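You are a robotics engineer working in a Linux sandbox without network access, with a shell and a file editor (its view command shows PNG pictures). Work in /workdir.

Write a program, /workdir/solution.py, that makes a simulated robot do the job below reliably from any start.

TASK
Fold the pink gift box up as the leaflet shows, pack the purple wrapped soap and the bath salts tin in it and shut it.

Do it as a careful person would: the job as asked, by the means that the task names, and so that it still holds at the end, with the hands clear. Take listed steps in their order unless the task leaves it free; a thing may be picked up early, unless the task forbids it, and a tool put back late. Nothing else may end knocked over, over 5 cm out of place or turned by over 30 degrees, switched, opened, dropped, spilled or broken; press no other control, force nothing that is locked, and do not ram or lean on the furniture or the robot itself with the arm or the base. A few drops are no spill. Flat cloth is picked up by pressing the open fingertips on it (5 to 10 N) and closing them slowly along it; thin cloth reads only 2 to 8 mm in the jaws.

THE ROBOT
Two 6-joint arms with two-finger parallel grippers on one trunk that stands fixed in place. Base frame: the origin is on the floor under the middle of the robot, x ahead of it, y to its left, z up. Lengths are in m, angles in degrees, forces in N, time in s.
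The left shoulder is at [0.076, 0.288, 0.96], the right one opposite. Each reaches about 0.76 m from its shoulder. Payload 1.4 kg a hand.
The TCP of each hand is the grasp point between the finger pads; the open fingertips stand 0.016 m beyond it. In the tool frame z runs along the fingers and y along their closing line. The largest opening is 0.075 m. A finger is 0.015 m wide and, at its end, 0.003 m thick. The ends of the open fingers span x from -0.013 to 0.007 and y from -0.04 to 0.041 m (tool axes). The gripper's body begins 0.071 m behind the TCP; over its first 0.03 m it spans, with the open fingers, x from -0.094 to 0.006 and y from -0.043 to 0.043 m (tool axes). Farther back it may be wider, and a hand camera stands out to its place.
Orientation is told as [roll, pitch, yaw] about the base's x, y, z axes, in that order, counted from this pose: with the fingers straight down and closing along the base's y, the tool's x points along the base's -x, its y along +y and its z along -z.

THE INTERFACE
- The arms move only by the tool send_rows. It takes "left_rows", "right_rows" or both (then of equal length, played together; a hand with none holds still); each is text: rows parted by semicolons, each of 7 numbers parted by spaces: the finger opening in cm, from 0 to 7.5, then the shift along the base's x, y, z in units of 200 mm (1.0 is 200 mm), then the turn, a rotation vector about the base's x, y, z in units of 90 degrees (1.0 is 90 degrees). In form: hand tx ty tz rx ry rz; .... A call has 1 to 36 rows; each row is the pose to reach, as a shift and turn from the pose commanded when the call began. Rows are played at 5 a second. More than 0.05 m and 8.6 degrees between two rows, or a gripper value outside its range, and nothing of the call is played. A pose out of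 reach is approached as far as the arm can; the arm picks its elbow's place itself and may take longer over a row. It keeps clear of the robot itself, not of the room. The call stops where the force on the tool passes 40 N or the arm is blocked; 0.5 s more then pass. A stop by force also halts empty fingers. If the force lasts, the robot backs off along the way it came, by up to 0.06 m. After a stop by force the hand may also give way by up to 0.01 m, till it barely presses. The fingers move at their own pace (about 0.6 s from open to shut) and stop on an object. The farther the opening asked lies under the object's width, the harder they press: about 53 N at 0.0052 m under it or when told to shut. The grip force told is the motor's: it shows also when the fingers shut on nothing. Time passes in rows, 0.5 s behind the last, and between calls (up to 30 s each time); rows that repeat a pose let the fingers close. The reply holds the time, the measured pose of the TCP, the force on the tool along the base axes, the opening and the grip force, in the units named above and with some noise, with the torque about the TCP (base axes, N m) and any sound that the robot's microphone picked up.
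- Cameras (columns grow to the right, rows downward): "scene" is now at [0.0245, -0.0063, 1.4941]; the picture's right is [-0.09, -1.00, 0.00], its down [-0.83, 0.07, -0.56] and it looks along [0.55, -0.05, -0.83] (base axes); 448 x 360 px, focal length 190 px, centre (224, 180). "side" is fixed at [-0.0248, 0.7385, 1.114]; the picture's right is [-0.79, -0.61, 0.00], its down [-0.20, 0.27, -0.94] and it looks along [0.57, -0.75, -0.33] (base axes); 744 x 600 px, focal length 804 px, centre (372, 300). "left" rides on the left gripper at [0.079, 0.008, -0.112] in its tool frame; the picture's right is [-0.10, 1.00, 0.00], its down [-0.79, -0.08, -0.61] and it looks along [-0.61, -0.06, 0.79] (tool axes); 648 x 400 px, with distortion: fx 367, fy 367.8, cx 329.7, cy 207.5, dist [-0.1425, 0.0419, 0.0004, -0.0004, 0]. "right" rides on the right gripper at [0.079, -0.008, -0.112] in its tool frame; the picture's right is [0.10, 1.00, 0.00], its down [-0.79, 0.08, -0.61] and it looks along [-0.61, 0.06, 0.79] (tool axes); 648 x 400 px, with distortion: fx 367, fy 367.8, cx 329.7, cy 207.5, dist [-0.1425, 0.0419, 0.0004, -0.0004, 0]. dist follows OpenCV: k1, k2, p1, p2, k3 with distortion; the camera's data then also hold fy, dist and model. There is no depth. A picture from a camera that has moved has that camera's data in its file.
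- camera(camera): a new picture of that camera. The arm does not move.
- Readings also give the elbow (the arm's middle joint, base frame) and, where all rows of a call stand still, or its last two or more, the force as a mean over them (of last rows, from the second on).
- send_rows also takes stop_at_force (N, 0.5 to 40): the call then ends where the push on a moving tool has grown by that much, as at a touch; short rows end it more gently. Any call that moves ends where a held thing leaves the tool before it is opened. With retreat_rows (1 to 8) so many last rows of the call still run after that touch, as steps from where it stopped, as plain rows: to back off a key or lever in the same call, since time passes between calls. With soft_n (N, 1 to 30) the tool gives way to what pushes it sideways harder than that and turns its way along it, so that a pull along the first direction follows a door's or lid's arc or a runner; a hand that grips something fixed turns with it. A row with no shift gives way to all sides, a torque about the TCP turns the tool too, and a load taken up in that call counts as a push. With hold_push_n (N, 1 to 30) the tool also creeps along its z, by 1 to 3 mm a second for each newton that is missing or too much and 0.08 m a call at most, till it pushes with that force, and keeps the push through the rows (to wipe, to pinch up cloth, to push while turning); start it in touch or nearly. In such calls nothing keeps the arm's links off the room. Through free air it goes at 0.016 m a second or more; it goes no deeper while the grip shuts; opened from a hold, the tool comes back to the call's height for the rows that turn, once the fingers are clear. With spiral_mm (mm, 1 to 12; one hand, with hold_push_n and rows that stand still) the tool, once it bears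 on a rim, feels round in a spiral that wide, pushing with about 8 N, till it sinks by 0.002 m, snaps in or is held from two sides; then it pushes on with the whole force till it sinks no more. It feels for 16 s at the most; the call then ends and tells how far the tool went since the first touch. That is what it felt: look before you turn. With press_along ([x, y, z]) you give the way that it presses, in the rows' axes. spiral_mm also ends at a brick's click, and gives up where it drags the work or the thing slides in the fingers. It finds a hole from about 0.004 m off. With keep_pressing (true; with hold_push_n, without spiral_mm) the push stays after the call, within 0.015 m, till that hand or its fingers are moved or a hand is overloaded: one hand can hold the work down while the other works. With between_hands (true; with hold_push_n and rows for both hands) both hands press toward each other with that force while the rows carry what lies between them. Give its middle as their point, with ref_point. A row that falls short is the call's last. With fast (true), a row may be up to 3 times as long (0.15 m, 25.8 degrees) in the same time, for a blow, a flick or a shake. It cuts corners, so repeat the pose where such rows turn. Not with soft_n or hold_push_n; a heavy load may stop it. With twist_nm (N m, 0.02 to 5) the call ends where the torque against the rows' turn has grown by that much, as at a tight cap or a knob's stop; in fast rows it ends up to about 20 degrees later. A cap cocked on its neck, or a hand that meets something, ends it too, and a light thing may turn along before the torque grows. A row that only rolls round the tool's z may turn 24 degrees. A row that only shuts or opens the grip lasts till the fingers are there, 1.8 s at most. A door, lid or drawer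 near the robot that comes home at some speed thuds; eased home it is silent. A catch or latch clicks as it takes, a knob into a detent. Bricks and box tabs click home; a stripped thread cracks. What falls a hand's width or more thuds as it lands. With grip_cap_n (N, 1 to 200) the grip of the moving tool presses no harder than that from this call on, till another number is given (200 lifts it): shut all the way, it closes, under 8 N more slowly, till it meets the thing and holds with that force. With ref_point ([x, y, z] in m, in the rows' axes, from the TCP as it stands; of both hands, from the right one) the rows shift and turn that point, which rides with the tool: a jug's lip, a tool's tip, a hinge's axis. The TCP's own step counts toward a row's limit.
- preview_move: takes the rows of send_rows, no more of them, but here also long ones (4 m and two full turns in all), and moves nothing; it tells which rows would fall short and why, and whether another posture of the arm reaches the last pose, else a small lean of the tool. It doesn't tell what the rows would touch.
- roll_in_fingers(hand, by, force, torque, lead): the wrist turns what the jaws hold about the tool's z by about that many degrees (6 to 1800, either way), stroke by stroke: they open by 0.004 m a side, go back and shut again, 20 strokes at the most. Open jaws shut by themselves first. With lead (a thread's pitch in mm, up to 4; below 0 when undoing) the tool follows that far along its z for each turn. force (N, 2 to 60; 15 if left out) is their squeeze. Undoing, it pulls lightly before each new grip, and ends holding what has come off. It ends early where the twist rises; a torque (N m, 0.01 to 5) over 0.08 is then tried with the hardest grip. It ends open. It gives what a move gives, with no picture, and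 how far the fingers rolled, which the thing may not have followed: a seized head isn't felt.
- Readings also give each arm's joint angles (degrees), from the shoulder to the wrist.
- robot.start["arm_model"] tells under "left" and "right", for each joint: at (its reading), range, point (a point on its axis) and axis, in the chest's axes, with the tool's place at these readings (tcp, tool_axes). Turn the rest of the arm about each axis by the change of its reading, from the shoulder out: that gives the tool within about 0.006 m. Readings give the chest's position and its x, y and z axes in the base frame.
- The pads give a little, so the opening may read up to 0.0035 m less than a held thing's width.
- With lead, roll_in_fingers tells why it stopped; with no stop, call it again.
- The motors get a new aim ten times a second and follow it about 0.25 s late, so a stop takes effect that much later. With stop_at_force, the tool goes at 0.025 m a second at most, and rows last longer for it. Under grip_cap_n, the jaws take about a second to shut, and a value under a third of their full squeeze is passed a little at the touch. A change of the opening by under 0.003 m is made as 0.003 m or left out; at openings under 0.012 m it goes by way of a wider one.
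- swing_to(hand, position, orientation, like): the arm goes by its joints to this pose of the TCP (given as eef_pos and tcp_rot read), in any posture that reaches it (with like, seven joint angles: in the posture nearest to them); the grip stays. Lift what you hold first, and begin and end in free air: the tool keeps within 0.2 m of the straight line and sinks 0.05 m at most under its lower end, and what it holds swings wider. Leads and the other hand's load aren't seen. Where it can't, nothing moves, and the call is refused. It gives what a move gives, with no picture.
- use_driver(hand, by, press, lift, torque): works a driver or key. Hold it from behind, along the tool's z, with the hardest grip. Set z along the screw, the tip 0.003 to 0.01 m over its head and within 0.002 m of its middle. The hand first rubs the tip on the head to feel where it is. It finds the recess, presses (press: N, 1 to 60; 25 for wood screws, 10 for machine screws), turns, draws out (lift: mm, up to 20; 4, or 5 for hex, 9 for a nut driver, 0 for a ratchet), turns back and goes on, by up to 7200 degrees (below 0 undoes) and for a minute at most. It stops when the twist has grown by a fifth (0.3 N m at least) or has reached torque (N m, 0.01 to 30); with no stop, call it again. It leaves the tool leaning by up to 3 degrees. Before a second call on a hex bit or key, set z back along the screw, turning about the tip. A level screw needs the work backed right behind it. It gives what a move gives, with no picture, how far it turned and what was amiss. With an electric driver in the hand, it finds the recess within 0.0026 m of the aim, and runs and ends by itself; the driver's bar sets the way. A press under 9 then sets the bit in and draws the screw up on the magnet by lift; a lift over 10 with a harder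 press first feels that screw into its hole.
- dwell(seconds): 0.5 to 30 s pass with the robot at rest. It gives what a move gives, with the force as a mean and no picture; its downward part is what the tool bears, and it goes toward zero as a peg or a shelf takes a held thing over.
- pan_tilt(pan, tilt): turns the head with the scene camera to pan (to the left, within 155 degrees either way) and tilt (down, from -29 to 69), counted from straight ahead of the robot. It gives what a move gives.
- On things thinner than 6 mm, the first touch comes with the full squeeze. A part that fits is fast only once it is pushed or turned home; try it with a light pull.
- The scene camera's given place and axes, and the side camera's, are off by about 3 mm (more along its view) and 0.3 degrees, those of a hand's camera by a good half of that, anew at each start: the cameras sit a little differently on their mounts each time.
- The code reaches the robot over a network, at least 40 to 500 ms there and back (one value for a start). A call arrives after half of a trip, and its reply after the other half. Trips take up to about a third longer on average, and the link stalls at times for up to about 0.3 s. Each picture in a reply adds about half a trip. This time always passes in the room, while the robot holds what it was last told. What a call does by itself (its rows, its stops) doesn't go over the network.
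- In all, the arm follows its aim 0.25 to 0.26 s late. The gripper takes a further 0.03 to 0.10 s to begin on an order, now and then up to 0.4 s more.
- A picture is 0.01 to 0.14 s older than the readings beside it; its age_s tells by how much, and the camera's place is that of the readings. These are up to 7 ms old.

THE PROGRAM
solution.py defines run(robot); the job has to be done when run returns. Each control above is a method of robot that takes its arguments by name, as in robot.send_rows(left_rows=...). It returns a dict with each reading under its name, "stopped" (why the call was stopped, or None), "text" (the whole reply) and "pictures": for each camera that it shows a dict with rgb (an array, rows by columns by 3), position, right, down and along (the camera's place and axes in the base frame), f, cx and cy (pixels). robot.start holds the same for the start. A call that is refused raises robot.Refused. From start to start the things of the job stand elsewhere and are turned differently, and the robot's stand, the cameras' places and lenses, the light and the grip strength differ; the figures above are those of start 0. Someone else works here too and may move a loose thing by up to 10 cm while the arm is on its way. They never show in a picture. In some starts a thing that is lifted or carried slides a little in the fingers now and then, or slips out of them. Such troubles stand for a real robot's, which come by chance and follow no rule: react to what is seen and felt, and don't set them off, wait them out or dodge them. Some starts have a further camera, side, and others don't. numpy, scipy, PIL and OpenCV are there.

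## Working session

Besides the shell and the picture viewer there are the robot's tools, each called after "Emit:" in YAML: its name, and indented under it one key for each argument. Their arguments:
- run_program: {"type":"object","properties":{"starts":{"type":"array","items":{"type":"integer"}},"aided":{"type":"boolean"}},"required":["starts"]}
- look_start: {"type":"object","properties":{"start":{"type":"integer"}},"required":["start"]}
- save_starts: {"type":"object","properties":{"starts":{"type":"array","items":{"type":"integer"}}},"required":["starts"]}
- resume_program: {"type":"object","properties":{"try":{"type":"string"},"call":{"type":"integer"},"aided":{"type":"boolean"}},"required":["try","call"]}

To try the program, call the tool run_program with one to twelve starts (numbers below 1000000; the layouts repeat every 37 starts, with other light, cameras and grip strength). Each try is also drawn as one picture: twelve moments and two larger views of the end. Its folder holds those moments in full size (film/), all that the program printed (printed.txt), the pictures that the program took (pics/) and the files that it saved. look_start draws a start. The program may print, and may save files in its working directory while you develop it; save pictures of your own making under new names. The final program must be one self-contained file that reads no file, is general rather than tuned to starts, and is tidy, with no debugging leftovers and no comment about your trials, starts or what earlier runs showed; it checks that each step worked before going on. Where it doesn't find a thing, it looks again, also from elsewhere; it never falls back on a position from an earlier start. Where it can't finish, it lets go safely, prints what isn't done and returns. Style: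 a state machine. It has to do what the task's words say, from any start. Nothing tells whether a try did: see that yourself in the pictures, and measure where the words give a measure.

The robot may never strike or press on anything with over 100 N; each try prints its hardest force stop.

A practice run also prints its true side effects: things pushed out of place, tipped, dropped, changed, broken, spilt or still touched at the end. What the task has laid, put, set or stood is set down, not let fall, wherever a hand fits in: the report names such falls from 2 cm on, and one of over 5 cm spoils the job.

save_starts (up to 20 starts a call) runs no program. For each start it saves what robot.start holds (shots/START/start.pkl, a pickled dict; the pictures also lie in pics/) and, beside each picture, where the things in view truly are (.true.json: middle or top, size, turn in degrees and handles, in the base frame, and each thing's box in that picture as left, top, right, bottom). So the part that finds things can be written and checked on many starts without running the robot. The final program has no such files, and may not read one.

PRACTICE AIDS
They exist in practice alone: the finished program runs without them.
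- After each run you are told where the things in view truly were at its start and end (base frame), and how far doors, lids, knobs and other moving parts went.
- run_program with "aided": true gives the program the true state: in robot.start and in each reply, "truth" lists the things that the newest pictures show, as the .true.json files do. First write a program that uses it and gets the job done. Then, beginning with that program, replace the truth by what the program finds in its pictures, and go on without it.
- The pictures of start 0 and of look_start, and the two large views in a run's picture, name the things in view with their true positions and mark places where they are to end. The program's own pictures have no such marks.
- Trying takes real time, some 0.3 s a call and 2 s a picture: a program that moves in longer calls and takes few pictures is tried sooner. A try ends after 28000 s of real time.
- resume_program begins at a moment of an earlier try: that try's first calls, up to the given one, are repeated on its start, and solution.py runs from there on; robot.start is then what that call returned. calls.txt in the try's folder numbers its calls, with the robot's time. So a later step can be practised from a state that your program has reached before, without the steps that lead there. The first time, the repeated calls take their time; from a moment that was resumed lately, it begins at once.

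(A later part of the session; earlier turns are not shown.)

```bash
cd /workdir; wc -l src/*.py; ls dev; ls runs | tail -15; df -h /workdir | tail -1
```

```text
   136 src/10_geometry.py
   134 src/15_arm.py
   174 src/20_card.py
   193 src/30_vision.py
    96 src/35_room.py
   233 src/40_motion.py
   262 src/50_planner.py
   313 src/60_bench.py
   564 src/70_skills.py
   272 src/75_pack.py
   169 src/80_job.py
   140 src/90_dev.py
  2686 total
armmodel.py
base.py
body.py
box.py
build.py
cal.pkl
d1.py
dry.py
dry2.py
e1.py
e10.py
e11.py
e12.py
e13.py
e14.py
e15.py
e16.py
e17.py
e18.py
e19.py
e2.py
e20.py
e21.py
e22.py
e23.py
e24.py
e25.py
e26.py
e27.py
e28.py
e29.py
e3.py
e30.py
e31.py
e32.py
e33.py
e34.py
e35.py
e36.py
e37.py
e38.py
e39.py
e4.py
e40.py
e41.py
e42.py
e43.py
e44.py
e45.py
e46.py
e5.py
e6.py
e7.py
e8.py
e9.py
ed.py
edg.py
f1.py
fine.sh
flatfit.py
g1.py
giftset.py
layouts.pkl
lib.py
lib0.py
log.sh
mk.sh
ops.py
out.sh
part.sh
plan.py
prim.py
rect.py
rob.py
rolls.py
rolls2.py
sheet.py
show.py
shuts.py
st.py
strokes.py
sum.sh
t1.py
t10.py
t2.py
t3.py
t4.py
t5.py
t6.py
t7.py
t8.py
t9.py
top.py
trace.py
v1.py
v2.py
v3.py
v4.py
v5.py
v6.py
x1.py
x2.py
x3.py
x4.py
x5.py
x6.py
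x7.py
105_start32
105_start35
105_start6
106_start18
106_start2
106_start23
106_start25
106_start36
106_start40
106_start44
106_start45
106_start48
106_start57
106_start61
106_start70
/dev/vda        252G  8.5G   73G  11% /
```

```bash
cd /workdir; cat src/75_pack.py src/80_job.py
```

```text
# ---------------------------------------------------------------- packing and shutting

class Pack:
    """Lifts a gift and sets it down in its half of the box."""
    PATIENCE = 7

    def __init__(self, gift):
        self.gift, self.label = gift, f'pack the {gift.name}'

    def grip(self, o):
        """The tool's pose on the gift, and the gift's place in the tool once the pads have squared it up."""
        gift, level = self.gift, turn(EZ * np.radians(o.roll))
        R = turn(EY * np.radians(o.lean)) @ DOWN
        canted = gift.place[:3, :3] @ level @ turn(EX * np.radians(o.cant))
        deep = gift.size[2] - 0.004 - gift.size[1] / 2 * abs(way(o.cant).imag) - 0.005 * abs(way(o.lean).imag)
        pose = tip_at(canted @ R, gift.place[:3, 3] - EZ * deep)
        return pose, inv(pose) @ frame(canted, gift.place[:3, 3])

    def takes(self, bench):
        gift = self.gift

        def trace(o):
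            pose, o.cost = self.grip(o)[0], abs(o.cant) / 40 + abs(o.lean) / 150
            return [raised(backed(pose, 0.02), 0.04), pose]

        options = choices(roll=range(0, 360, 20 if gift.round else 180), lean=(0, -12, 12, -25, 25, -38, 38),
                          cant=(0,) if gift.round else (0, -6, 6, -12, 12))
        ways = Ways(options, trace, [], 0.068, ignore=('tray', gift.name))
        return [o for arm in bench.arms.values() for o in bench.planner.picks(ways, arm, np.eye(4))]

    def setting(self, box, o):
        spot = np.array([o.half * (36 if self.gift.round else 31), 5, 2.5]) * MM + EZ * self.gift.size[2]
        return box.place @ frame(turn(EZ * np.radians(o.end)), spot) @ inv(self.grip(o)[1])

    def ways(self, bench):
        halves = [-np.sign(gift.spot[0]) for gift in bench.gifts if gift.spot is not None] or (1, -1)
        options = [SimpleNamespace(roll=o.roll, lean=o.lean, cant=o.cant, cost=o.cost, hand=o.arm.hand, errand=o.poses, half=half, end=end)
                   for o in self.takes(bench) for half in halves for end in ((0, 180) if self.gift.round else (90, -90))]

        def trace(o):
            pose = self.setting(bench.box, o)
            o.support = apply(pose, TIP)
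            return [raised(pose, 0.062), pose]

        return Ways(options, trace, [bench.box] * 2, self.gift.size[1] + 0.01, touch=('base',), shun=bench.box)

    def plans(self, bench):
        return [[self.ways(bench)], *Shut().plans(bench)]

    def aim(self, bench, o):
        """Hovers over the gift, and follows it till the hand's camera has it where it is expected."""
        gift = self.gift
        for _ in range(3):
            bench.travel(o.arm, raised(backed(self.grip(o)[0], 0.02), 0.04))
            before, found = gift.place, gift.find([o.arm.picture()], gift.place[:3, 3], 0.025)
            change = 0 if gift.round or found is None else (heading(found) - heading(before) + 90) % 180 - 90
            if found is None or abs(change) > 15:
                break
            gift.place = lying(*found[:2, 3], heading(before) + change, found[2, 3])
            if np.linalg.norm(found[:3, 3] - before[:3, 3]) < 0.01:
                return
        raise Setback(f'the {gift.name} is not where it was')

    def touch_down(self, arm, pose):
        """Lowers the open hand round the gift till a fingertip meets what the gift lies on. Gives the pose just above that."""
        arm.go(backed(pose, 0.02), pose, step=0.012, hold=1)
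        arm.settle()
        arm.go(Key(raised(pose, -0.012), push=-2 * EZ), step=0.004, hold=1)
        higher = -0.012 - arm.miss()[2]
        if higher > 0.009:
            raise Setback(f'the fingers do not get round the {self.gift.name}')
        arm.go(Key(raised(pose, higher + 0.001), push=NONE))
        return arm.aim()

    def do(self, bench, o):
        arm, gift = o.arm, self.gift
        bench.approach(arm, raised(self.setting(bench.box, o), 0.08), 0.068)
        seen_at_box = arm.chain
        bench.planner.things.pop(gift.name, None)
        bench.hunted = gift
        self.aim(bench, o)
        pose, held = self.grip(o)
        pose = self.touch_down(arm, pose)
        arm.go(Key(opening=gift.size[1] - 0.014), hold=7, grip_cap_n=gift.force)
        if not -0.006 < arm.width() - gift.size[1] < 0.009:
            raise Setback(f'the {gift.name} is not in the fingers')
        arm.load = gift.block(held)
        arm.go(raised(pose, 0.03), step=0.012, carrying=True)
        pose = self.setting(bench.box, o)
        bench.travel(arm, raised(pose, 0.062))
        arm.chain = seen_at_box
        arm.go(raised(pose, 0.05), pose, step=0.01, hold=1, carrying=True)
        arm.go(Key(push=-2 * EZ), hold=1, carrying=True)
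        if arm.miss()[2] < -0.012:
            arm.go(Key(raised(pose, 0.062), push=NONE), step=0.012, carrying=True)
            bench.travel(arm, raised(self.grip(o)[0], 0.03))
            raise Setback(f'the {gift.name} does not go in')
        arm.load, gift.place = None, pose @ held
        arm.go(Key(opening=gift.size[1] + 0.01, push=NONE), hold=3, grip_cap_n=200)
        arm.go(raised(pose, 0.08), step=0.015)


class Pull:
    """Hooks a gift that is too far off to be gripped, and draws it nearer."""
    PATIENCE = 5

    def __init__(self, gift):
        self.gift, self.label = gift, f'draw the {gift.name} nearer'

    def poses(self, o):
        place = self.gift.place @ frame(turn(EZ * np.radians(o.roll)))
        R = place[:3, :3] @ turn(EX * np.radians(o.lean)) @ turn(EZ * o.flip * np.pi / 2) @ DOWN
        return [tip_at(R, apply(place, np.array([0, y, z]) * MM)) for y, z in ((42, 30), (42, -11), (-30, -11), (-20, 30))]

    def plans(self, bench):
        def trace(o):
            o.cost, o.errand = o.lean / 150, self.poses(o)
            return o.errand

        away = [roll for roll in (0, 180) if self.gift.place[:2, 1] @ self.gift.place[:2, 3] * way(roll).real > 0]
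        options = choices(roll=away, flip=FLIPS, lean=(10, 20, 30, 40, 50))
        return [[Ways(options, trace, [], 0.045, ignore=('tray', self.gift.name), shun=bench.box)]]

    def do(self, bench, o):
        poses, bench.hunted = self.poses(o), self.gift
        bench.travel(o.arm, poses[0], 0.045)
        o.arm.go(*poses[1:], step=0.008)


class Shut:
    """One hand swings the lid over, while the other keeps the box from sliding and then tucks the flap in."""
    label, PATIENCE = 'shut the lid', 12
    # Angles of the back wall and the lid, the place on the lid that is pushed (mm), the hand's lean, and its push (N) forward
    # and down. The trailing finger goes down well behind the back wall, and then comes forward to back it.
    FRESH = [(72, 18, 110, 35, 1, 0), (84, 28, 92, 35, 1.5, 0), (90, 40, 68, 35, 2, 0.5), (90, 52, 54, 35, 1.5, 1.5),
             (90, 61, 52, 36, 0.5, 2.3), (90, 61, 64, 37, 0.7, 1.8)]
    # A lid that has been bent before takes the back wall along only if it is pushed near its crease.
    BENT = [(62, 50, 26, 25, 1, 0), (76, 52, 26, 25, 1.5, 0), (89, 55, 26, 25, 2, 0.5), (90, 60, 38, 30, 1.5, 0.8),
            (90, 61, 52, 36, 0.7, 1), (90, 61, 64, 37, 0.7, 0.8)]
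    CLOSING = [(90, 67, 64, 33, 0, 0), (90, 73, 65, 30, 0, 0), (90, 80, 66, 26, 0, 0), (90, 90, 66, 21, 1, 2.5)]
    # Pushed from the front, the back wall leans out to CAUGHT, where the wings catch on the back ears.
    # With the lid at AJAR, the flap then swings clear over the front wall.
    CAUGHT, AJAR = 86, 67
    SPRUNG = {'back wall': 52, 'lid': 46, 'flap': 60}

    @staticmethod
    def state(box, wall, lid, flap=None):
        return box.bent({'back wall': wall, 'lid': lid, 'flap': box.angle['flap'] if flap is None else flap})

    def swing(self, box):
        """Steps of the hand on the lid: the box's state, the leading fingertip's place, the hand's lean and its push."""
        wall, lid = box.angle['back wall'], box.angle['lid']
        if lid > 25:
            steps = [(box, box.behind('lid', 0, 149, off) + EZ * high, 25, 0, 0) for off, high in ((45, 0.04), (14, 0), (0, 0))]
        else:
            half = self.state(box, max(wall, (wall + 72) / 2), max(lid, (lid + 18) / 2))
            steps = [(state, state.point(0, 255.6, -1.5, 'lid') + box.place[:3, :3] @ [0, off, -0.015], 35, push, 0)
                     for state, off, push in ((box, 0.04, 0), (box, 0.01, 0), (half, 0.008, 0.5))]
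        for w, a, y, *rest in (self.BENT if lid > 25 else self.FRESH) + self.CLOSING:
            state = self.state(box, max(w, wall), max(a, min(lid, 61)))
            steps.append((state, state.behind('lid', 0, 122.7 + y, -2), *rest))
        return steps

    @staticmethod
    def pushing(box, o, _, point, lean, forward, down):
        H = box.hinge('back wall')
        x, _, z = apply(inv(H), point) / MM
        pose = astride(H, o, 90 - lean, x + 1j * z, inner_tip(o, 0.078))
        return Key(backed(pose, 0.005 * abs(way(o.tilt).imag)), push=-forward * box.place[:3, 1] - down * EZ)

    def tuck(self, box):
        """States of the box, with the place of the shut fingertips."""
        over, on_flap = self.state(box, 90, 61), [self.state(box, 90, *angles) for angles in ((61,), (61, 85), (61, 117), (72, 110))]
        return ([(box, box.point(0, y, z)) for y, z in ((-55, 125), (-95, 70))]
                + [(over, over.point(0, y, z)) for y, z in ((-77, 42), (-112, 55), (-114, 100))] + [(over, over.behind('flap', 0, 314, 18))]
                + [(state, state.behind('flap', 0, 283.6, off)) for state, off in zip(on_flap, (8, 0, 0, 0))])

    def plans(self, bench):
        box = bench.box
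        swing, tuck = self.swing(box), self.tuck(box)
        swing = swing[:8:-1] + swing[:9]

        def swinging(o):
            o.cost, o.support = (o.tilt / 40) ** 2, box.point(0, 0, 0)
            poses = [self.pushing(box, o, *step).pose for step in swing]
            return [raised(poses[-1], 0.07), *poses]

        def tucking(o):
            o.cost += 0.6 * max(0.45 - o.R[1, 2], 0)
            return [tip_at(box.place[:3, :3] @ o.R, point) for _, point in tuck]

        return [[Ways(fingertip_options(), tucking, [state for state, _ in tuck], 0.0, touch=('flap', *FRONT)),
                 Ways(choices(flip=FLIPS, tilt=TILTS, y=[0]), swinging, [box] + [step[0] for step in swing], 0.075,
                      skip=(*BACK_EARS, 'back wall', 'lid', 'flap'))]]

    def held(self, box, holder):
        """The box as the holder has it: slid back onto the trailing finger, with the lid under the leading one."""
        tips = apply(inv(box.place) @ holder.arm.pose(), [inner_tip(holder, 0.078), inner_tip(holder, -0.075)])
        lead, trail = tips / MM @ [0, 1, 1j]
        slid = np.clip(trail.real - 75.4, -10, 16)
        slope = np.degrees(np.angle(lead - slid - 71.5 - 51.2 * way(self.CAUGHT))) + abs(holder.tilt) / 14
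        return box.at(box.place @ shift(EY * slid * MM)).bent({'back wall': self.CAUGHT, 'lid': slope - self.CAUGHT})

    @staticmethod
    def on_flap(state, R):
        """The tool with the corner of its shut fingertips on the flap, and clear of the front wall."""
        inward = state.frames['flap'][:3, 2]
        point = state.point(0, 283.6, -1.5, 'flap') - inward * (np.abs(inward @ R[:, :2]) @ [0.005, 0.003])
        return tip_at(R, point + EZ * max(state.point(0, 0, 59)[2] - point[2], 0))

    def bend_flap(self, box, o, holder):
        """Pushes the flap over till it hangs straight down. The worker follows the box as it gives way, and the holder keeps the lid ajar."""
        arm, other, R, back = o.arm, holder.arm, box.place[:3, :3] @ o.R, box.place[:3, 1]
        trim, rest, down, other.contact = NONE, box.angle['flap'], -other.push[2], TIP
        for flap in np.arange(118, rest + 3, -11)[::-1]:
            for attempt in range(4):
                state = self.held(box, holder).bent({'flap': flap})
                pose, low = self.on_flap(state, R), state.angle['lid'] - self.AJAR
                if attempt and np.linalg.norm(tip_gap(pose, arm.pose())[:3]) < 0.0035 and low < 4:
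                    break
                trim = trimmed(trim, arm) if attempt else trim
                down = np.clip(down - 0.12 * np.clip(low - np.clip(low, -3, 1), -4, 6), -2.5, 3)
                push = state.frames['flap'][:3, 2] * 0.07 * min(flap - rest, 50) + trim
                arm.rig.move({arm: [Key(pose, push=push)], other: [Key(push=-0.7 * back * (1 + push @ back) - down * EZ)]}, step=0.004)
        return self.held(box, holder)

    @staticmethod
    def sink(arm, most):
        """Presses harder, little by little, till the fingertip is down at its aim."""
        while arm.miss()[2] < 0 and arm.push[2] > -most:
            arm.go(Key(push=arm.push - EZ), hold=1)

    def back_off(self, bench, other, swing, reason):
        bench.expect(self.SPRUNG, bench.box.angle, {'back wall': 47, 'lid': 20}, low=-20, high=20)
        other.go(*(Key(key.pose, push=NONE) for key in swing[8::-1]), step=0.015)
        raise Setback(reason)

    def do(self, bench, o, holder):
        arm, other, rig = o.arm, holder.arm, bench.rig
        R = bench.box.place[:3, :3] @ o.R
        # Each hand is corrected from above the box, where its camera sees the most.
        bench.approach(other, raised(self.pushing(bench.box, holder, *self.swing(bench.box)[8]).pose, 0.07), 0.075)
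        seen_from_above = other.chain
        bench.travel(other, self.pushing(bench.box, holder, *self.swing(bench.box)[0]).pose)
        other.chain = seen_from_above
        bench.approach(arm, tip_at(R, self.tuck(bench.box)[0][1]), 0.0)
        box = bench.box
        swing = [self.pushing(box, holder, *step) for step in self.swing(box)]
        tuck, back, rest = [tip_at(R, point) for _, point in self.tuck(box)], box.place[:3, 1], box.angle['flap']
        arm.go(*tuck[1:3], step=0.01)
        other.contact = inner_tip(holder, 0.075)
        other.go(swing[1], step=0.01)
        other.go(*swing[2:9], swing[8]._replace(push=swing[8].push * 0.85), step=0.008, hold=1)
        if other.miss()[2] < -0.014:
            self.back_off(bench, other, swing, 'the lid does not come over')
        bench.expect({'back wall': 89, 'lid': 91, 'flap': 87}, {**self.SPRUNG, 'flap': rest},
                     {'back wall': 85, 'lid': 65, 'flap': rest}, low=-15, high=8)
        arm.go(*tuck[3:7], step=0.012)
        state = self.bend_flap(box, o, holder)
        lower = [self.on_flap(self.state(state, self.CAUGHT, lid, flap), R) for lid, flap in ((74, 117), (81, 112), (87, 107))]
        rig.move({arm: lower, other: [Key(key.pose, push=other.push - EZ * (i + 1) / 2) for i, key in enumerate(swing[9:12])]}, step=0.003, hold=1)
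        other.contact = inner_tip(holder, 0.075)
        self.sink(other, 7)
        sunk, away = self.held(box, holder).angle['lid'] > 77, shift(-0.015 * back) @ backed(arm.aim(), 0.035)
        rig.move({arm: [Key(push=NONE), away], other: [Key(push=(other.push * EZ - back) * sunk), Key()]}, step=0.008)
        if not sunk:
            bench.box = box
            self.back_off(bench, other, swing, 'the flap does not go in')
        other.go(swing[12], step=0.004, hold=2)
        self.sink(other, 9)
        rig.wait(30)
        other.go(Key(push=NONE), raised(other.aim(), 0.03), raised(swing[8].pose, 0.07), step=0.015)
# ---------------------------------------------------------------- the state machine

class Job:
    """Each state is a method that returns the next state."""

    def __init__(self, robot):
        self.bench = Bench(Rig(robot))
        self.tries, self.before, self.met = collections.Counter(), {}, set()
        self.skills, self.skill, self.picks, self.leg = [], None, None, None
        self.legs = self.setbacks = self.surveys = 0

    def run(self):
        state = self.start
        while state:
            try:
                state = state()
            except (Setback, ArithmeticError, LookupError, ValueError, cv2.error) as setback:
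                state = self.after(setback, state)

    def after(self, setback, state):
        """The state to go on with when another has failed."""
        print(f'Setback: {setback}')
        self.setbacks += 1
        if state == self.give_up:
            return None
        if self.setbacks > 40:
            return self.give_up
        return self.survey if state in (self.start, self.survey, self.look, self.recover) else self.recover

    def start(self):
        for arm in self.bench.arms.values():
            arm.swing(HOME[arm.hand])
        return self.survey

    def survey(self):
        bench = self.bench
        self.surveys += 1
        if self.surveys > 8:
            return self.give_up
        if bench.planner:
            bench.clear_hands()
        bench.survey((4, -12, 18)[(self.surveys - 1) % 3])
        if not any(arm.calibrated for arm in bench.arms.values()):
            bench.calibrate(bench.arms['left' if bench.box.place[1, 3] > 0 else 'right'])
        return self.look

    def look(self):
        self.bench.look()
        if self.bench.hunted:
            self.bench.find(self.bench.hunted)
        return self.choose

    def stalled(self, name):
        """Whether the last try at a fold added nothing."""
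        before = self.before.get(f'fold the {name}')
        return before and self.bench.box.angle[name] < before.angle[name] + 2

    def folded(self, name, good, fair, least, patience):
        """Whether a fold will do. It should rest at good. Fair is enough once it has stalled, and least when tries are spent."""
        spent = name in self.met or self.tries[f'fold the {name}'] >= patience
        if self.bench.box.angle[name] >= (least if spent else fair if self.stalled(name) else good):
            self.met.add(name)
            return True
        return False

    def open_steps(self):
        """The skills that would further the first step of the leaflet that is not done."""
        bench, angle = self.bench, self.bench.box.angle
        if not bench.locked():
            if angle['front wall'] >= 80:
                return [LockFront()]
            return ([Stroke(name) for name in SIDES if not self.folded(name, 75, 66, 55, 8)]
                    or [Ear(name, 112) for name in FRONT_EARS if not self.folded(name, 52, 46, 38, 2)]
                    + [Ear(name, 156) for name in BACK_EARS if not self.folded(name, 83, 75, 62, 2)]
                    or [RollFront()])
        on_lid = ([Stroke(name) for name in WINGS if not self.folded(name, 91, 88, 85, 10)]
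                  or [Stroke(name) for name in ['flap'] if not self.folded(name, 55, 50, 43, 8)])
        loose = [gift for gift in bench.gifts if gift.spot is None]
        if on_lid and len(loose) == len(bench.gifts):
            return on_lid if angle['base'] > 25 else [RaiseBack()]
        if angle['base'] > 10:
            return [SetDown()]
        for gift in loose:
            if gift.place is None:
                bench.find(gift)
        if loose:
            packs = [Pack(gift) for gift in loose]
            return [pack for pack in packs if any(o.cost < 0.9 for o in pack.takes(bench))][:1] or [Pull(loose[0])]
        return [] if angle['back wall'] > 80 and angle['lid'] > 82 else [Shut()]

    def rate(self, skill):
        """A skill's plans, what they cost where the box now is, and what its earlier tries add to that."""
        plans = skill.plans(self.bench)
        bests = [self.bench.planner.best(roles) for roles in plans]
        costs = [min(cost, most) + self.bench.box.propped() for (cost, _), most in zip(bests, DEAREST)]
        return SimpleNamespace(skill=skill, plans=plans, picks=bests[0][1], cost=sum(costs), wear=0.15 * self.tries[skill.label],
                               awkward=any(cost > 0.5 * len(roles) for cost, roles in zip(costs, plans)))

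    def choose(self):
        """Picks the next skill, keeping to the one in hand while it gets on, and has the box moved if that helps."""
        bench = self.bench
        self.skills = self.open_steps()
        if not self.skills:
            return self.finish
        skills = [skill for skill in self.skills if self.tries[skill.label] < skill.PATIENCE]
        if not skills:
            return self.give_up
        if self.skill and (self.legs or not self.stalled(getattr(self.skill, 'name', None))):
            skills = [skill for skill in skills if skill.label == self.skill.label] or skills
        wishes = [self.rate(skill) for skill in skills]
        best = min(wishes, key=lambda wish: wish.cost + wish.wear)
        self.skill, self.picks = best.skill, best.picks
        if best.awkward and self.legs < (2 if self.picks else 6):
            for grips in itertools.islice(Carry.grips(bench), 1 if self.picks else 2):
                wish, self.leg = bench.planner.station(bench.box, wishes, grips, min(best.cost, 6) + best.wear - 0.1)
                if wish:
                    self.skill = wish.skill
                    return self.carry
        if not self.picks:
            self.tries[self.skill.label] += 1
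            raise Setback(f'no way to {self.skill.label}')
        return self.work

    def prepare(self, arms):
        """Calibrates the arms that are new to the work and parks the idle one. Tells whether the plan still holds."""
        new = [arm for arm in arms if not arm.calibrated]
        for arm in new:
            self.bench.calibrate(arm)
        self.bench.park(*(arm for arm in self.bench.arms.values() if arm is not arms[-1]))
        return not new

    def carry(self):
        if not self.prepare([self.leg.arm]):
            return self.choose
        self.legs += 1
        Carry().do(self.bench, self.leg)
        return self.look

    def work(self):
        if not self.prepare([o.arm for o in self.picks]):
            return self.choose
        self.legs = 0
        self.tries[self.skill.label] += 1
        self.before[self.skill.label] = self.bench.box
        self.skill.do(self.bench, *self.picks)
        return self.look

    def recover(self):
        self.bench.release()
        return self.look

    def finish(self):
        self.bench.clear_hands()
        self.bench.rig.wait(20)
        self.bench.expect({}, Shut.SPRUNG)
        self.bench.look()
        if self.open_steps():
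            return self.choose
        self.bench.clear_hands()
        print('The box is folded, packed and shut.')

    def give_up(self):
        print('Not done:', ', '.join(skill.label for skill in self.skills) or 'finding the box', 'and all that follows.')
        self.bench.release()
        self.bench.clear_hands()


def run(robot):
    Job(robot).run()
```

```bash
cd /workdir; cat dev/dry2.py; cat dev/build.py; cat src/90_dev.py
```

```text
"""Dry run: perfect robot, perfect eyes. dry2.py layouts..."""
import sys, os, glob, pickle, json
text = '\n\n'.join(open(f).read().strip('\n') + '\n' for f in sorted(glob.glob('/workdir/src/[1-9]*.py'))).replace('#CONFIG#', "CONFIG = dict(pics=0, save=0, moves=0)")
os.makedirs('/tmp/dry', exist_ok=True); open('/tmp/dry/sol%d.py' % os.getpid(), 'w').write(text)
exec(compile(text, '/tmp/dry/sol%d.py' % os.getpid(), 'exec'))
LAY = pickle.load(open('/workdir/dev/layouts.pkl', 'rb'))
class Fake:
    class Refused(Exception): pass
    def __init__(s, start):
        s.start = dict(start); s.st = {k: v for k, v in start.items() if k not in ('pictures',)}; s.pics = start['pictures']
        s.T = {h: frame(from_rpy(start[h + '_tcp_rot']), start[h + '_eef_pos']) for h in HANDS}; s.rows = 0; s.held = 0
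    def put(s, h, T):
        s.T[h] = T; s.st[h + '_eef_pos'] = T[:3, 3].tolist(); s.st[h + '_tcp_rot'] = to_rpy(T[:3, :3]).tolist()
    def reply(s, t=0): s.st['time'] += t + 0.8; return {**s.st, 'stopped': None, 'text': 'heard: click' if isinstance(DEV.job and DEV.job.skill, LockFront) and t == 0.6000000000000001 * 0 + s.mark else ''}
    mark = -1
    def send_rows(s, left_rows=None, right_rows=None, **k):
        for h, rows in (('left', left_rows), ('right', right_rows)):
            if not rows: continue
            A = s.T[h]; n = len(rows.split(';')); assert n <= 36
            for r in rows.split(';'):
                v = np.array(r.split(), float); T = frame(turn(v[4:] * np.pi / 2) @ A[:3, :3], A[:3, 3] + v[1:4] * 0.2); d = gap(T, s.T[h])
                assert np.linalg.norm(d[:3]) <= 0.05 and np.degrees(np.linalg.norm(d[3:])) <= 8.6 and 0 <= v[0] <= 7.5, ('row', h, d, v)
                s.put(h, T); s.st[h + '_grip_width'] = v[0] / 100; s.rows += 1
                if k.get('grip_cap_n') in (15, 40) and isinstance(DEV.job.skill, Pack): s.held = DEV.job.skill.gift.size[1]
                if k.get('grip_cap_n') == 200: s.held = 0
                if k.get('grip_cap_n') == 10 and isinstance(DEV.job.skill, Stroke) and DEV.job.bench.box.angle[DEV.job.skill.name] < 25: v[0] += 0.7 + (DEV.job.bench.box.angle[DEV.job.skill.name] > 20) * 1.4
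                s.st[h + '_grip_width'] = max(s.held, v[0] / 100)
        return s.reply(n * 0.2)
    def swing_to(s, hand, position, orientation, **k): s.put(hand, frame(from_rpy(orientation), position)); return s.reply(2)
    def dwell(s, seconds): return s.reply(seconds)
    def pan_tilt(s, **k): return s.reply()
def survey(b, pan):
    t = L['truth']['pink gift box']; g = [L['truth'].get(x.name) for x in b.gifts]
    tray = L['tray'] if K not in (1, 21) else lying(*(np.array(g[0]['centre'][:2]) + g[1]['centre'][:2]) / 2, g[0]['yaw'] + 90, TABLE)
    b.planner, b.box = Planner(b.rig, L['table'], L['leaflet'] if K != 26 else L['table'] @ shift((0.38, 0, 0)), tray), b.box.at(lying(*t['centre'][:2], t['yaw']))
def look(b):
    if isinstance(DEV.job.skill, LockFront): b.rig.clicks = 2
    if 'noisy' in sys.argv and DEV.calls > 3:
        p, old = b.box.place, getattr(DEV, 'old', b.box.place); flat = max(b.box.angle[s] for s in SIDES) < 60
        xy = p[:2, 3] + (old[:2, 3] - p[:2, 3]) * RNG.uniform(0, 0.4) * flat + RNG.normal(0, 0.003, 2)
        b.box = b.box.at(lying(*xy, heading(p) + RNG.normal(0, 1.5)))
        b.box = b.box.bent({n: b.box.angle[n] + RNG.normal(-2, 3) for n in b.unsure if n not in FRONT and b.box.angle[n] > 5 and not isinstance(DEV.job.skill, Shut)})
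    DEV.old = b.box.place
    b.adopt(b.box); b.unsure, b.guesses = {}, []; P('SEEN', est_box(b.box))
    plans = [v for a in b.arms.values() if a.calibrated for v in b.viewpoints(a, b.box.rim.mean(0), count=10)]
    if not plans: P('NO VIEW')
    else: b.take(min(plans, key=lambda v: v.distance))
def calibrate(b, arm): arm.calibrated = arm.chain
def gfind(g, views, near, reach):
    if g.place is not None: return g.place
    if g.name in TRUE: return TRUE[g.name]
    t = L['truth'][g.name]; return lying(*t['centre'][:2], t['yaw'], TABLE + 0.003 + g.size[2])
_find = Bench.find
def find(b, g):
    if g.place is not None: TRUE[g.name] = g.place
    if isinstance(DEV.job.skill, Pull) and b.hunted: TRUE[g.name] = shift(-unit(g.place[:3, 3] * [1, 1, 0]) * 0.05) @ g.place
    _find(b, g)
def picture(arm): return Bench.view_from(arm, arm.goal)
Bench.survey, Bench.look, Bench.calibrate, Bench.glance, Gift.find, Arm.picture, Bench.find = survey, look, calibrate, lambda b, a: None, gfind, picture, find
NOTE = lambda *a: None
Arm.miss = lambda a: NONE
Stroke.felt = lambda s, box, o: (-1.6, o.behind - 0.01 * (DEV.calls % 2))
_print = lambda *a, **k: __builtins__.print(*a, **k) if 'file' in k else None
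for K in map(int, [a for a in sys.argv[1:] if a.isdigit()]):
    L = LAY[K]; os.makedirs(f'/tmp/dry/{K}', exist_ok=True); os.chdir(f'/tmp/dry/{K}'); DEV.out = None; DEV.calls = 0; DEV.job = None; TRUE = {}; RNG = np.random.default_rng(K + int(os.environ.get('SEED', 0)))
    f = Fake(pickle.load(open(f'/workdir/shots/{K}/start.pkl', 'rb')))
    if 'prof' in sys.argv:
        import cProfile, pstats; cProfile.run('run(f)', '/tmp/dry/prof'); pstats.Stats('/tmp/dry/prof').sort_stats('cumtime').print_stats(35)
    else: run(f)
    lines = open('out.txt').read().splitlines()
    __builtins__.print(K, f"edge {L['table'][0, 3]:.2f} yaw {L['truth']['pink gift box']['yaw']:.0f}", lines[-1].split(']')[0][:40], 'carries', sum('CARRY' in l for l in lines), 'works', sum('WORK' in l for l in lines),
                       [l.split('PRINT ')[1][:60] for l in lines if 'PRINT' in l][-4:], 'CRASH' * any('CRASH' in l for l in lines), flush=True)
"""build.py [final] [key=value ...] [state=run/state_N.bin]"""
import sys, glob, base64, ast
final = 'final' in sys.argv[1:]
text = '\n\n'.join(open(f).read().strip('\n') + '\n' for f in sorted(glob.glob('/workdir/src/[1-8]*.py')))
if not final:
    cfg, extra = {}, ''
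    for a in sys.argv[1:]:
        k, v = a.split('=', 1)
        if k == 'state':
            out = {}
            for spec in v.split(','):
                r, n = spec.split(':'); t = float([l for l in open(f'/workdir/runs/{r}/out.txt') if l.startswith(f'[{n} t')][0].split()[1][1:])
                out[t] = base64.b64encode(open(f'/workdir/runs/{r}/state_{int(n):04d}.bin', 'rb').read()).decode()
            v = out
        elif k == 'until': v = v.split(',')
        elif k == 'extra': extra = open(f'/workdir/dev/{v}.py').read()
        elif k != "patch": v = eval(v)
        cfg[k] = v
    text += open('/workdir/src/90_dev.py').read().replace('#CONFIG#', f'CONFIG = {cfg!r}') + extra
compile(text, 'solution.py', 'exec'); open('/workdir/solution.py', 'w').write(text); print(len(text.splitlines()), 'lines')


# ================================================================ development hooks
import base64, io, pickle, time, zlib, traceback, os
CONFIG = {}
#CONFIG#
DEV = SimpleNamespace(out=None, calls=0, truth={}, t=0, pics=0, job=None, cpu=0, views=[])
def P(*a):
    if DEV.out is None: DEV.out = open('out.txt', 'w')
    print(f'[{DEV.calls} t{DEV.t:.0f} c{time.process_time() - DEV.cpu:.0f}]', *a, file=DEV.out, flush=True)
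def fm(v): return ','.join(str(int(round(x))) for x in v)
def short(n): return n.replace('pink gift box ', '').replace('lid wing', 'wing').replace('lid flap', 'flap')
def ab(k): return ''.join(w[0] for w in k.split()) if ' ' in k else k
def angles(A): return ' '.join(f'{ab(k)}={v:.0f}' for k, v in A.items() if abs(v) > 1.5)
def true_box():
    t = DEV.truth.get('pink gift box')
    if not t: return ''
    A = {short(k): v['now'] for k, v in DEV.truth.items() if k.startswith('pink gift box ') and 'now' in v}
    return f"{fm(np.array(t['centre']) * 1000)} yaw {t['yaw']:.1f} tilt {t.get('tilt', 0):.0f} " + angles({k: A[k] for k in PANELS if k in A})
def est_box(box): return f"{fm(box.point(0, 0, 0, 'base') * 1000)} yaw {wrapped(heading(box.place)):.1f} " + angles(box.angle)

def tru(name): return next((v['now'] for k, v in DEV.truth.items() if short(k) == name), 0)
def NOTE(s, skill, o, box):
    if not DEV.truth or not CONFIG.get('notes', 1): return
    arm = o.arm; H = box.hinge(skill.name); R = H[:3, :3].T; z = -(R @ arm.pose()[:3, 2]); a = tru(skill.name)
    tips = [apply(inv(H) @ arm.pose(), inner_tip(o, m * arm.width())) * 1000 for m in (1, -1)]
    P(f'   {s:7} a={a:5.1f} lean {np.degrees(np.arctan2(-z[0], z[2])):5.1f} w {arm.width() * 1000:.1f} g {arm.grip()} pin {fm(tips[0])} out {fm(tips[1])}',
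      'card', fm(R @ (DEV.truth['pink gift box']['centre'] - box.point(0, 0, 0, 'base')) * 1000), 'F', fm(R @ arm.rig.reading[arm.hand + '_force']), 'cmd', fm([np.linalg.norm(gap(arm.commanded, arm.read())[:3]) * 1000]))
_call = Rig.call
def call(self, name, **k):
    try: r = _call(self, name, **k)
    except Setback as e: P('REFUSED', name, e); raise
    DEV.calls += 1; DEV.t = r.get('time', DEV.t)
    for t in r.get('truth') or []: DEV.truth[t['name']] = t
    if name == 'camera' and CONFIG.get('pics', 1):
        for c, p in r['pictures'].items(): cv2.imwrite(f'my_{DEV.calls:04d}_{c}.jpg', p['rgb'][..., ::-1], [cv2.IMWRITE_JPEG_QUALITY, 92])
    if r.get('stopped'): P('  stopped:', r['stopped'][:90])
    if 'heard' in r['text']: P('  ', re.findall('heard:.*', r['text']))
    if 'out of reach' in r['text']: P('   out of reach')
    return r
Rig.call = call

def changes():
    now = true_box().replace('yaw ', 'y=').replace('tilt ', 't=').split(); old = getattr(DEV, 'told', []); DEV.told = now
    return ' '.join([w for w in now if w not in old] + [w.split('=')[0] + '=0' for w in old if '=' in w and not any(v.startswith(w.split('=')[0] + '=') for v in now)])
_move = Rig.move
def move(self, keys, **k):
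    f = sys._getframe(1)
    while f.f_code.co_name in ('go', 'move'): f = f.f_back
    try: _move(self, keys, **k)
    finally:
        if CONFIG.get('moves', 1) and f.f_code.co_name not in ('travel',):
            for a in keys:
                P(f"    {f.f_code.co_name[:4]}:{f.f_lineno % 1000} {a.hand[0]} miss {fm(a.miss() * 1000)} w{a.width() * 1000:.0f} {'p ' + fm(a.push) if a.push.any() else ''} F {fm(self.reading[a.hand + '_force'])}",
                  changes() if CONFIG.get('moves', 1) > 1 else '')
import sys
Rig.move = move

def traced(cls, name, before=None, after=None):
    old = getattr(cls, name)
    def new(self, *a, **k):
        if before: before(self, *a, **k)
        r = old(self, *a, **k)
        if after: after(self, r, *a, **k)
        return r
    new.__name__ = name
    setattr(cls, name, new)

def light(view):
    v = copy.copy(view); v.__dict__.pop('odds', None); v.__dict__.pop('arm', None)
    return dict(pose=v.pose, f=v.f, centre=v.centre, size=v.size, clear=cv2.imencode('.png', v.clear)[1], jpg=cv2.imencode('.jpg', v.rgb[..., ::-1], [cv2.IMWRITE_JPEG_QUALITY, 96])[1])
def keep(kind, bench, views, **more):
    if CONFIG.get('pics', 1):
        pickle.dump(dict(views=[light(v) for v in views], place=bench.box.place, angle=bench.box.angle, fixed=bench.fixed, unsure=bench.unsure,
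                         guesses=[g.angle for g in bench.guesses], truth=DEV.truth, **more), open(f'v_{DEV.calls:04d}_{kind}.pkl', 'wb'))
def fit_text(f): return f'n {f.count}/{f.expected} share {f.share:.2f} score {f.score:.0f} missed {[ab(m) for m in f.missed]}'
def explained(b, f, views):
    P('  explain', len(views), fit_text(f), '|', est_box(f.box))
    keep('look', b, views, fit=(f.box.place, f.box.angle, [v.pose for v in f.views]))
traced(Bench, 'explain', None, explained)
traced(Bench, 'look', None, lambda b, r: (P('SEEN ', est_box(b.box)), P('TRUE ', true_box())))
traced(Bench, 'register', None, lambda b, f, v, reach: (P('  register', fit_text(f), fm(gap(f.views[0].pose, v.pose) * np.repeat([1000, 57.3], 3))),
                                                      keep('reg', b, [v], fit=(f.box.place, f.box.angle, [u.pose for u in f.views]))))
traced(Bench, 'survey', None, lambda b, r, pan: P('SURVEY', est_box(b.box), '| true', true_box(), '| edge', fm(b.planner.edge[:2, 3] * 1000),
       {k: fm(t.pose[:3, 3] * 1000) for k, t in b.planner.things.items()}))
traced(Bench, 'find', None, lambda b, r, g: P('FOUND', g.name, fm(g.place[:3, 3] * 1000), round(heading(g.place)), 'packed' * (g.spot is not None),
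       '| true', [(fm(np.array(t['centre']) * 1000), t.get('yaw')) for k, t in DEV.truth.items() if k == g.name]))
_fit_arm = fit_arm
def fit_arm(arm, fits, values, centre):
    v, m = _fit_arm(arm, fits, values, centre)
    P('  cal', arm.hand, np.degrees(v[:6]).round(1), 'moved', fm(v[12:15] * 1000), np.degrees(v[15:]).round(1), 'misfit', m.round(1)); return v, m
_refine = refine
def refine(views, box, *a):
    f = _refine(views, box, *a)
    if sys._getframe(1).f_code.co_name == 'glance':
        P('  glance', fit_text(f), 'view', (gap(f.views[0].pose, views[0].pose) * np.repeat([1000, 57.3], 3)).round(1), 'box', fm(gap(f.box.place, box.place)[:2] * 1000))
        keep('glance', DEV.job.bench, views, fit=(f.box.place, f.box.angle, [u.pose for u in f.views]))
    return f
def option(o): return o.arm.hand + ' ' + ' '.join(f'{k}={v:.2f}' if isinstance(v, float) else f'{k}={v}' for k, v in vars(o).items() if np.isscalar(v))
def chose(j, r):
    if r.__name__ == 'carry': P('== CARRY for', j.skill.label, option(j.leg), '->', est_box(j.bench.box.at(j.leg.moves[-1] @ j.bench.box.place))[:24])
    elif r.__name__ == 'work': P('== WORK', j.skill.label, ' | '.join(map(option, j.picks)))
    else: P('==', r.__name__)

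class Saver(pickle.Pickler):
    def persistent_id(self, o):
        if o is DEV.job.bench.rig.robot: return 'robot'
        if isinstance(o, type) and globals().get(o.__name__) is o and o.__module__ == Box.__module__: return 'class ' + o.__name__
        if callable(o) and getattr(o, '__name__', '') == '<lambda>': return 'tint %d' % [g.tint for g in DEV.job.bench.gifts].index(o)
        if isinstance(o, np.ndarray) and o.size > 200000 and (o.ndim == 3 or o.dtype == np.float32): return 'none'
        if o is DEV.job.bench.rig.reading: return 'reading'
class Loader(pickle.Unpickler):
    def persistent_load(self, k):
        return {'robot': DEV.robot, 'none': None, 'reading': DEV.robot.start}[k] if ' ' not in k else globals().get(k[6:], SimpleNamespace) if k[0] == 'c' else gifts()[int(k[5:])].tint
class Stop(BaseException): pass
def choosing(j):
    if CONFIG.get('save', 1):
        b = io.BytesIO(); Saver(b).dump((j, DEV.calls, DEV.truth)); open(f'state_{DEV.calls:04d}.bin', 'wb').write(zlib.compress(b.getvalue()))
    if any(s.label.endswith(w) for w in CONFIG.get('until', []) for s in j.open_steps()) or DEV.t > CONFIG.get('time', 1e9) + DEV.t0: raise Stop
traced(Job, 'choose', choosing, chose)
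traced(Job, 'after', lambda j, e, s: None if isinstance(e, Setback) else P('CRASH', traceback.format_exc()))
_print = print
def print(*a, **k):
    if 'file' not in k: P('PRINT', *a)
    _print(*a, **k)

def run(robot):
    DEV.cpu, DEV.robot, DEV.t0 = time.process_time(), robot, robot.start.get('time', 0)
    try:
        if 'state' in CONFIG and not (robot.start.get('time', 9) < 0.5):
            DEV.job, DEV.calls, DEV.truth = Loader(io.BytesIO(zlib.decompress(base64.b64decode(CONFIG['state'][min(CONFIG['state'], key=lambda t: abs(t - DEV.t0))])))).load()
            DEV.job.start = DEV.job.choose
            exec(CONFIG.get('patch', ''), globals(), dict(job=DEV.job, bench=DEV.job.bench))
        else:
            for t in robot.start.get('truth') or []: DEV.truth[t['name']] = t
            DEV.job = Job(robot)
        DEV.job.run()
    except Stop: P('STOP')
    except Exception: P('CRASH', traceback.format_exc()); _print('CRASH', traceback.format_exc()[-300:])
    P('END', true_box(), dict(DEV.job.tries), 'setbacks', DEV.job.setbacks)
```

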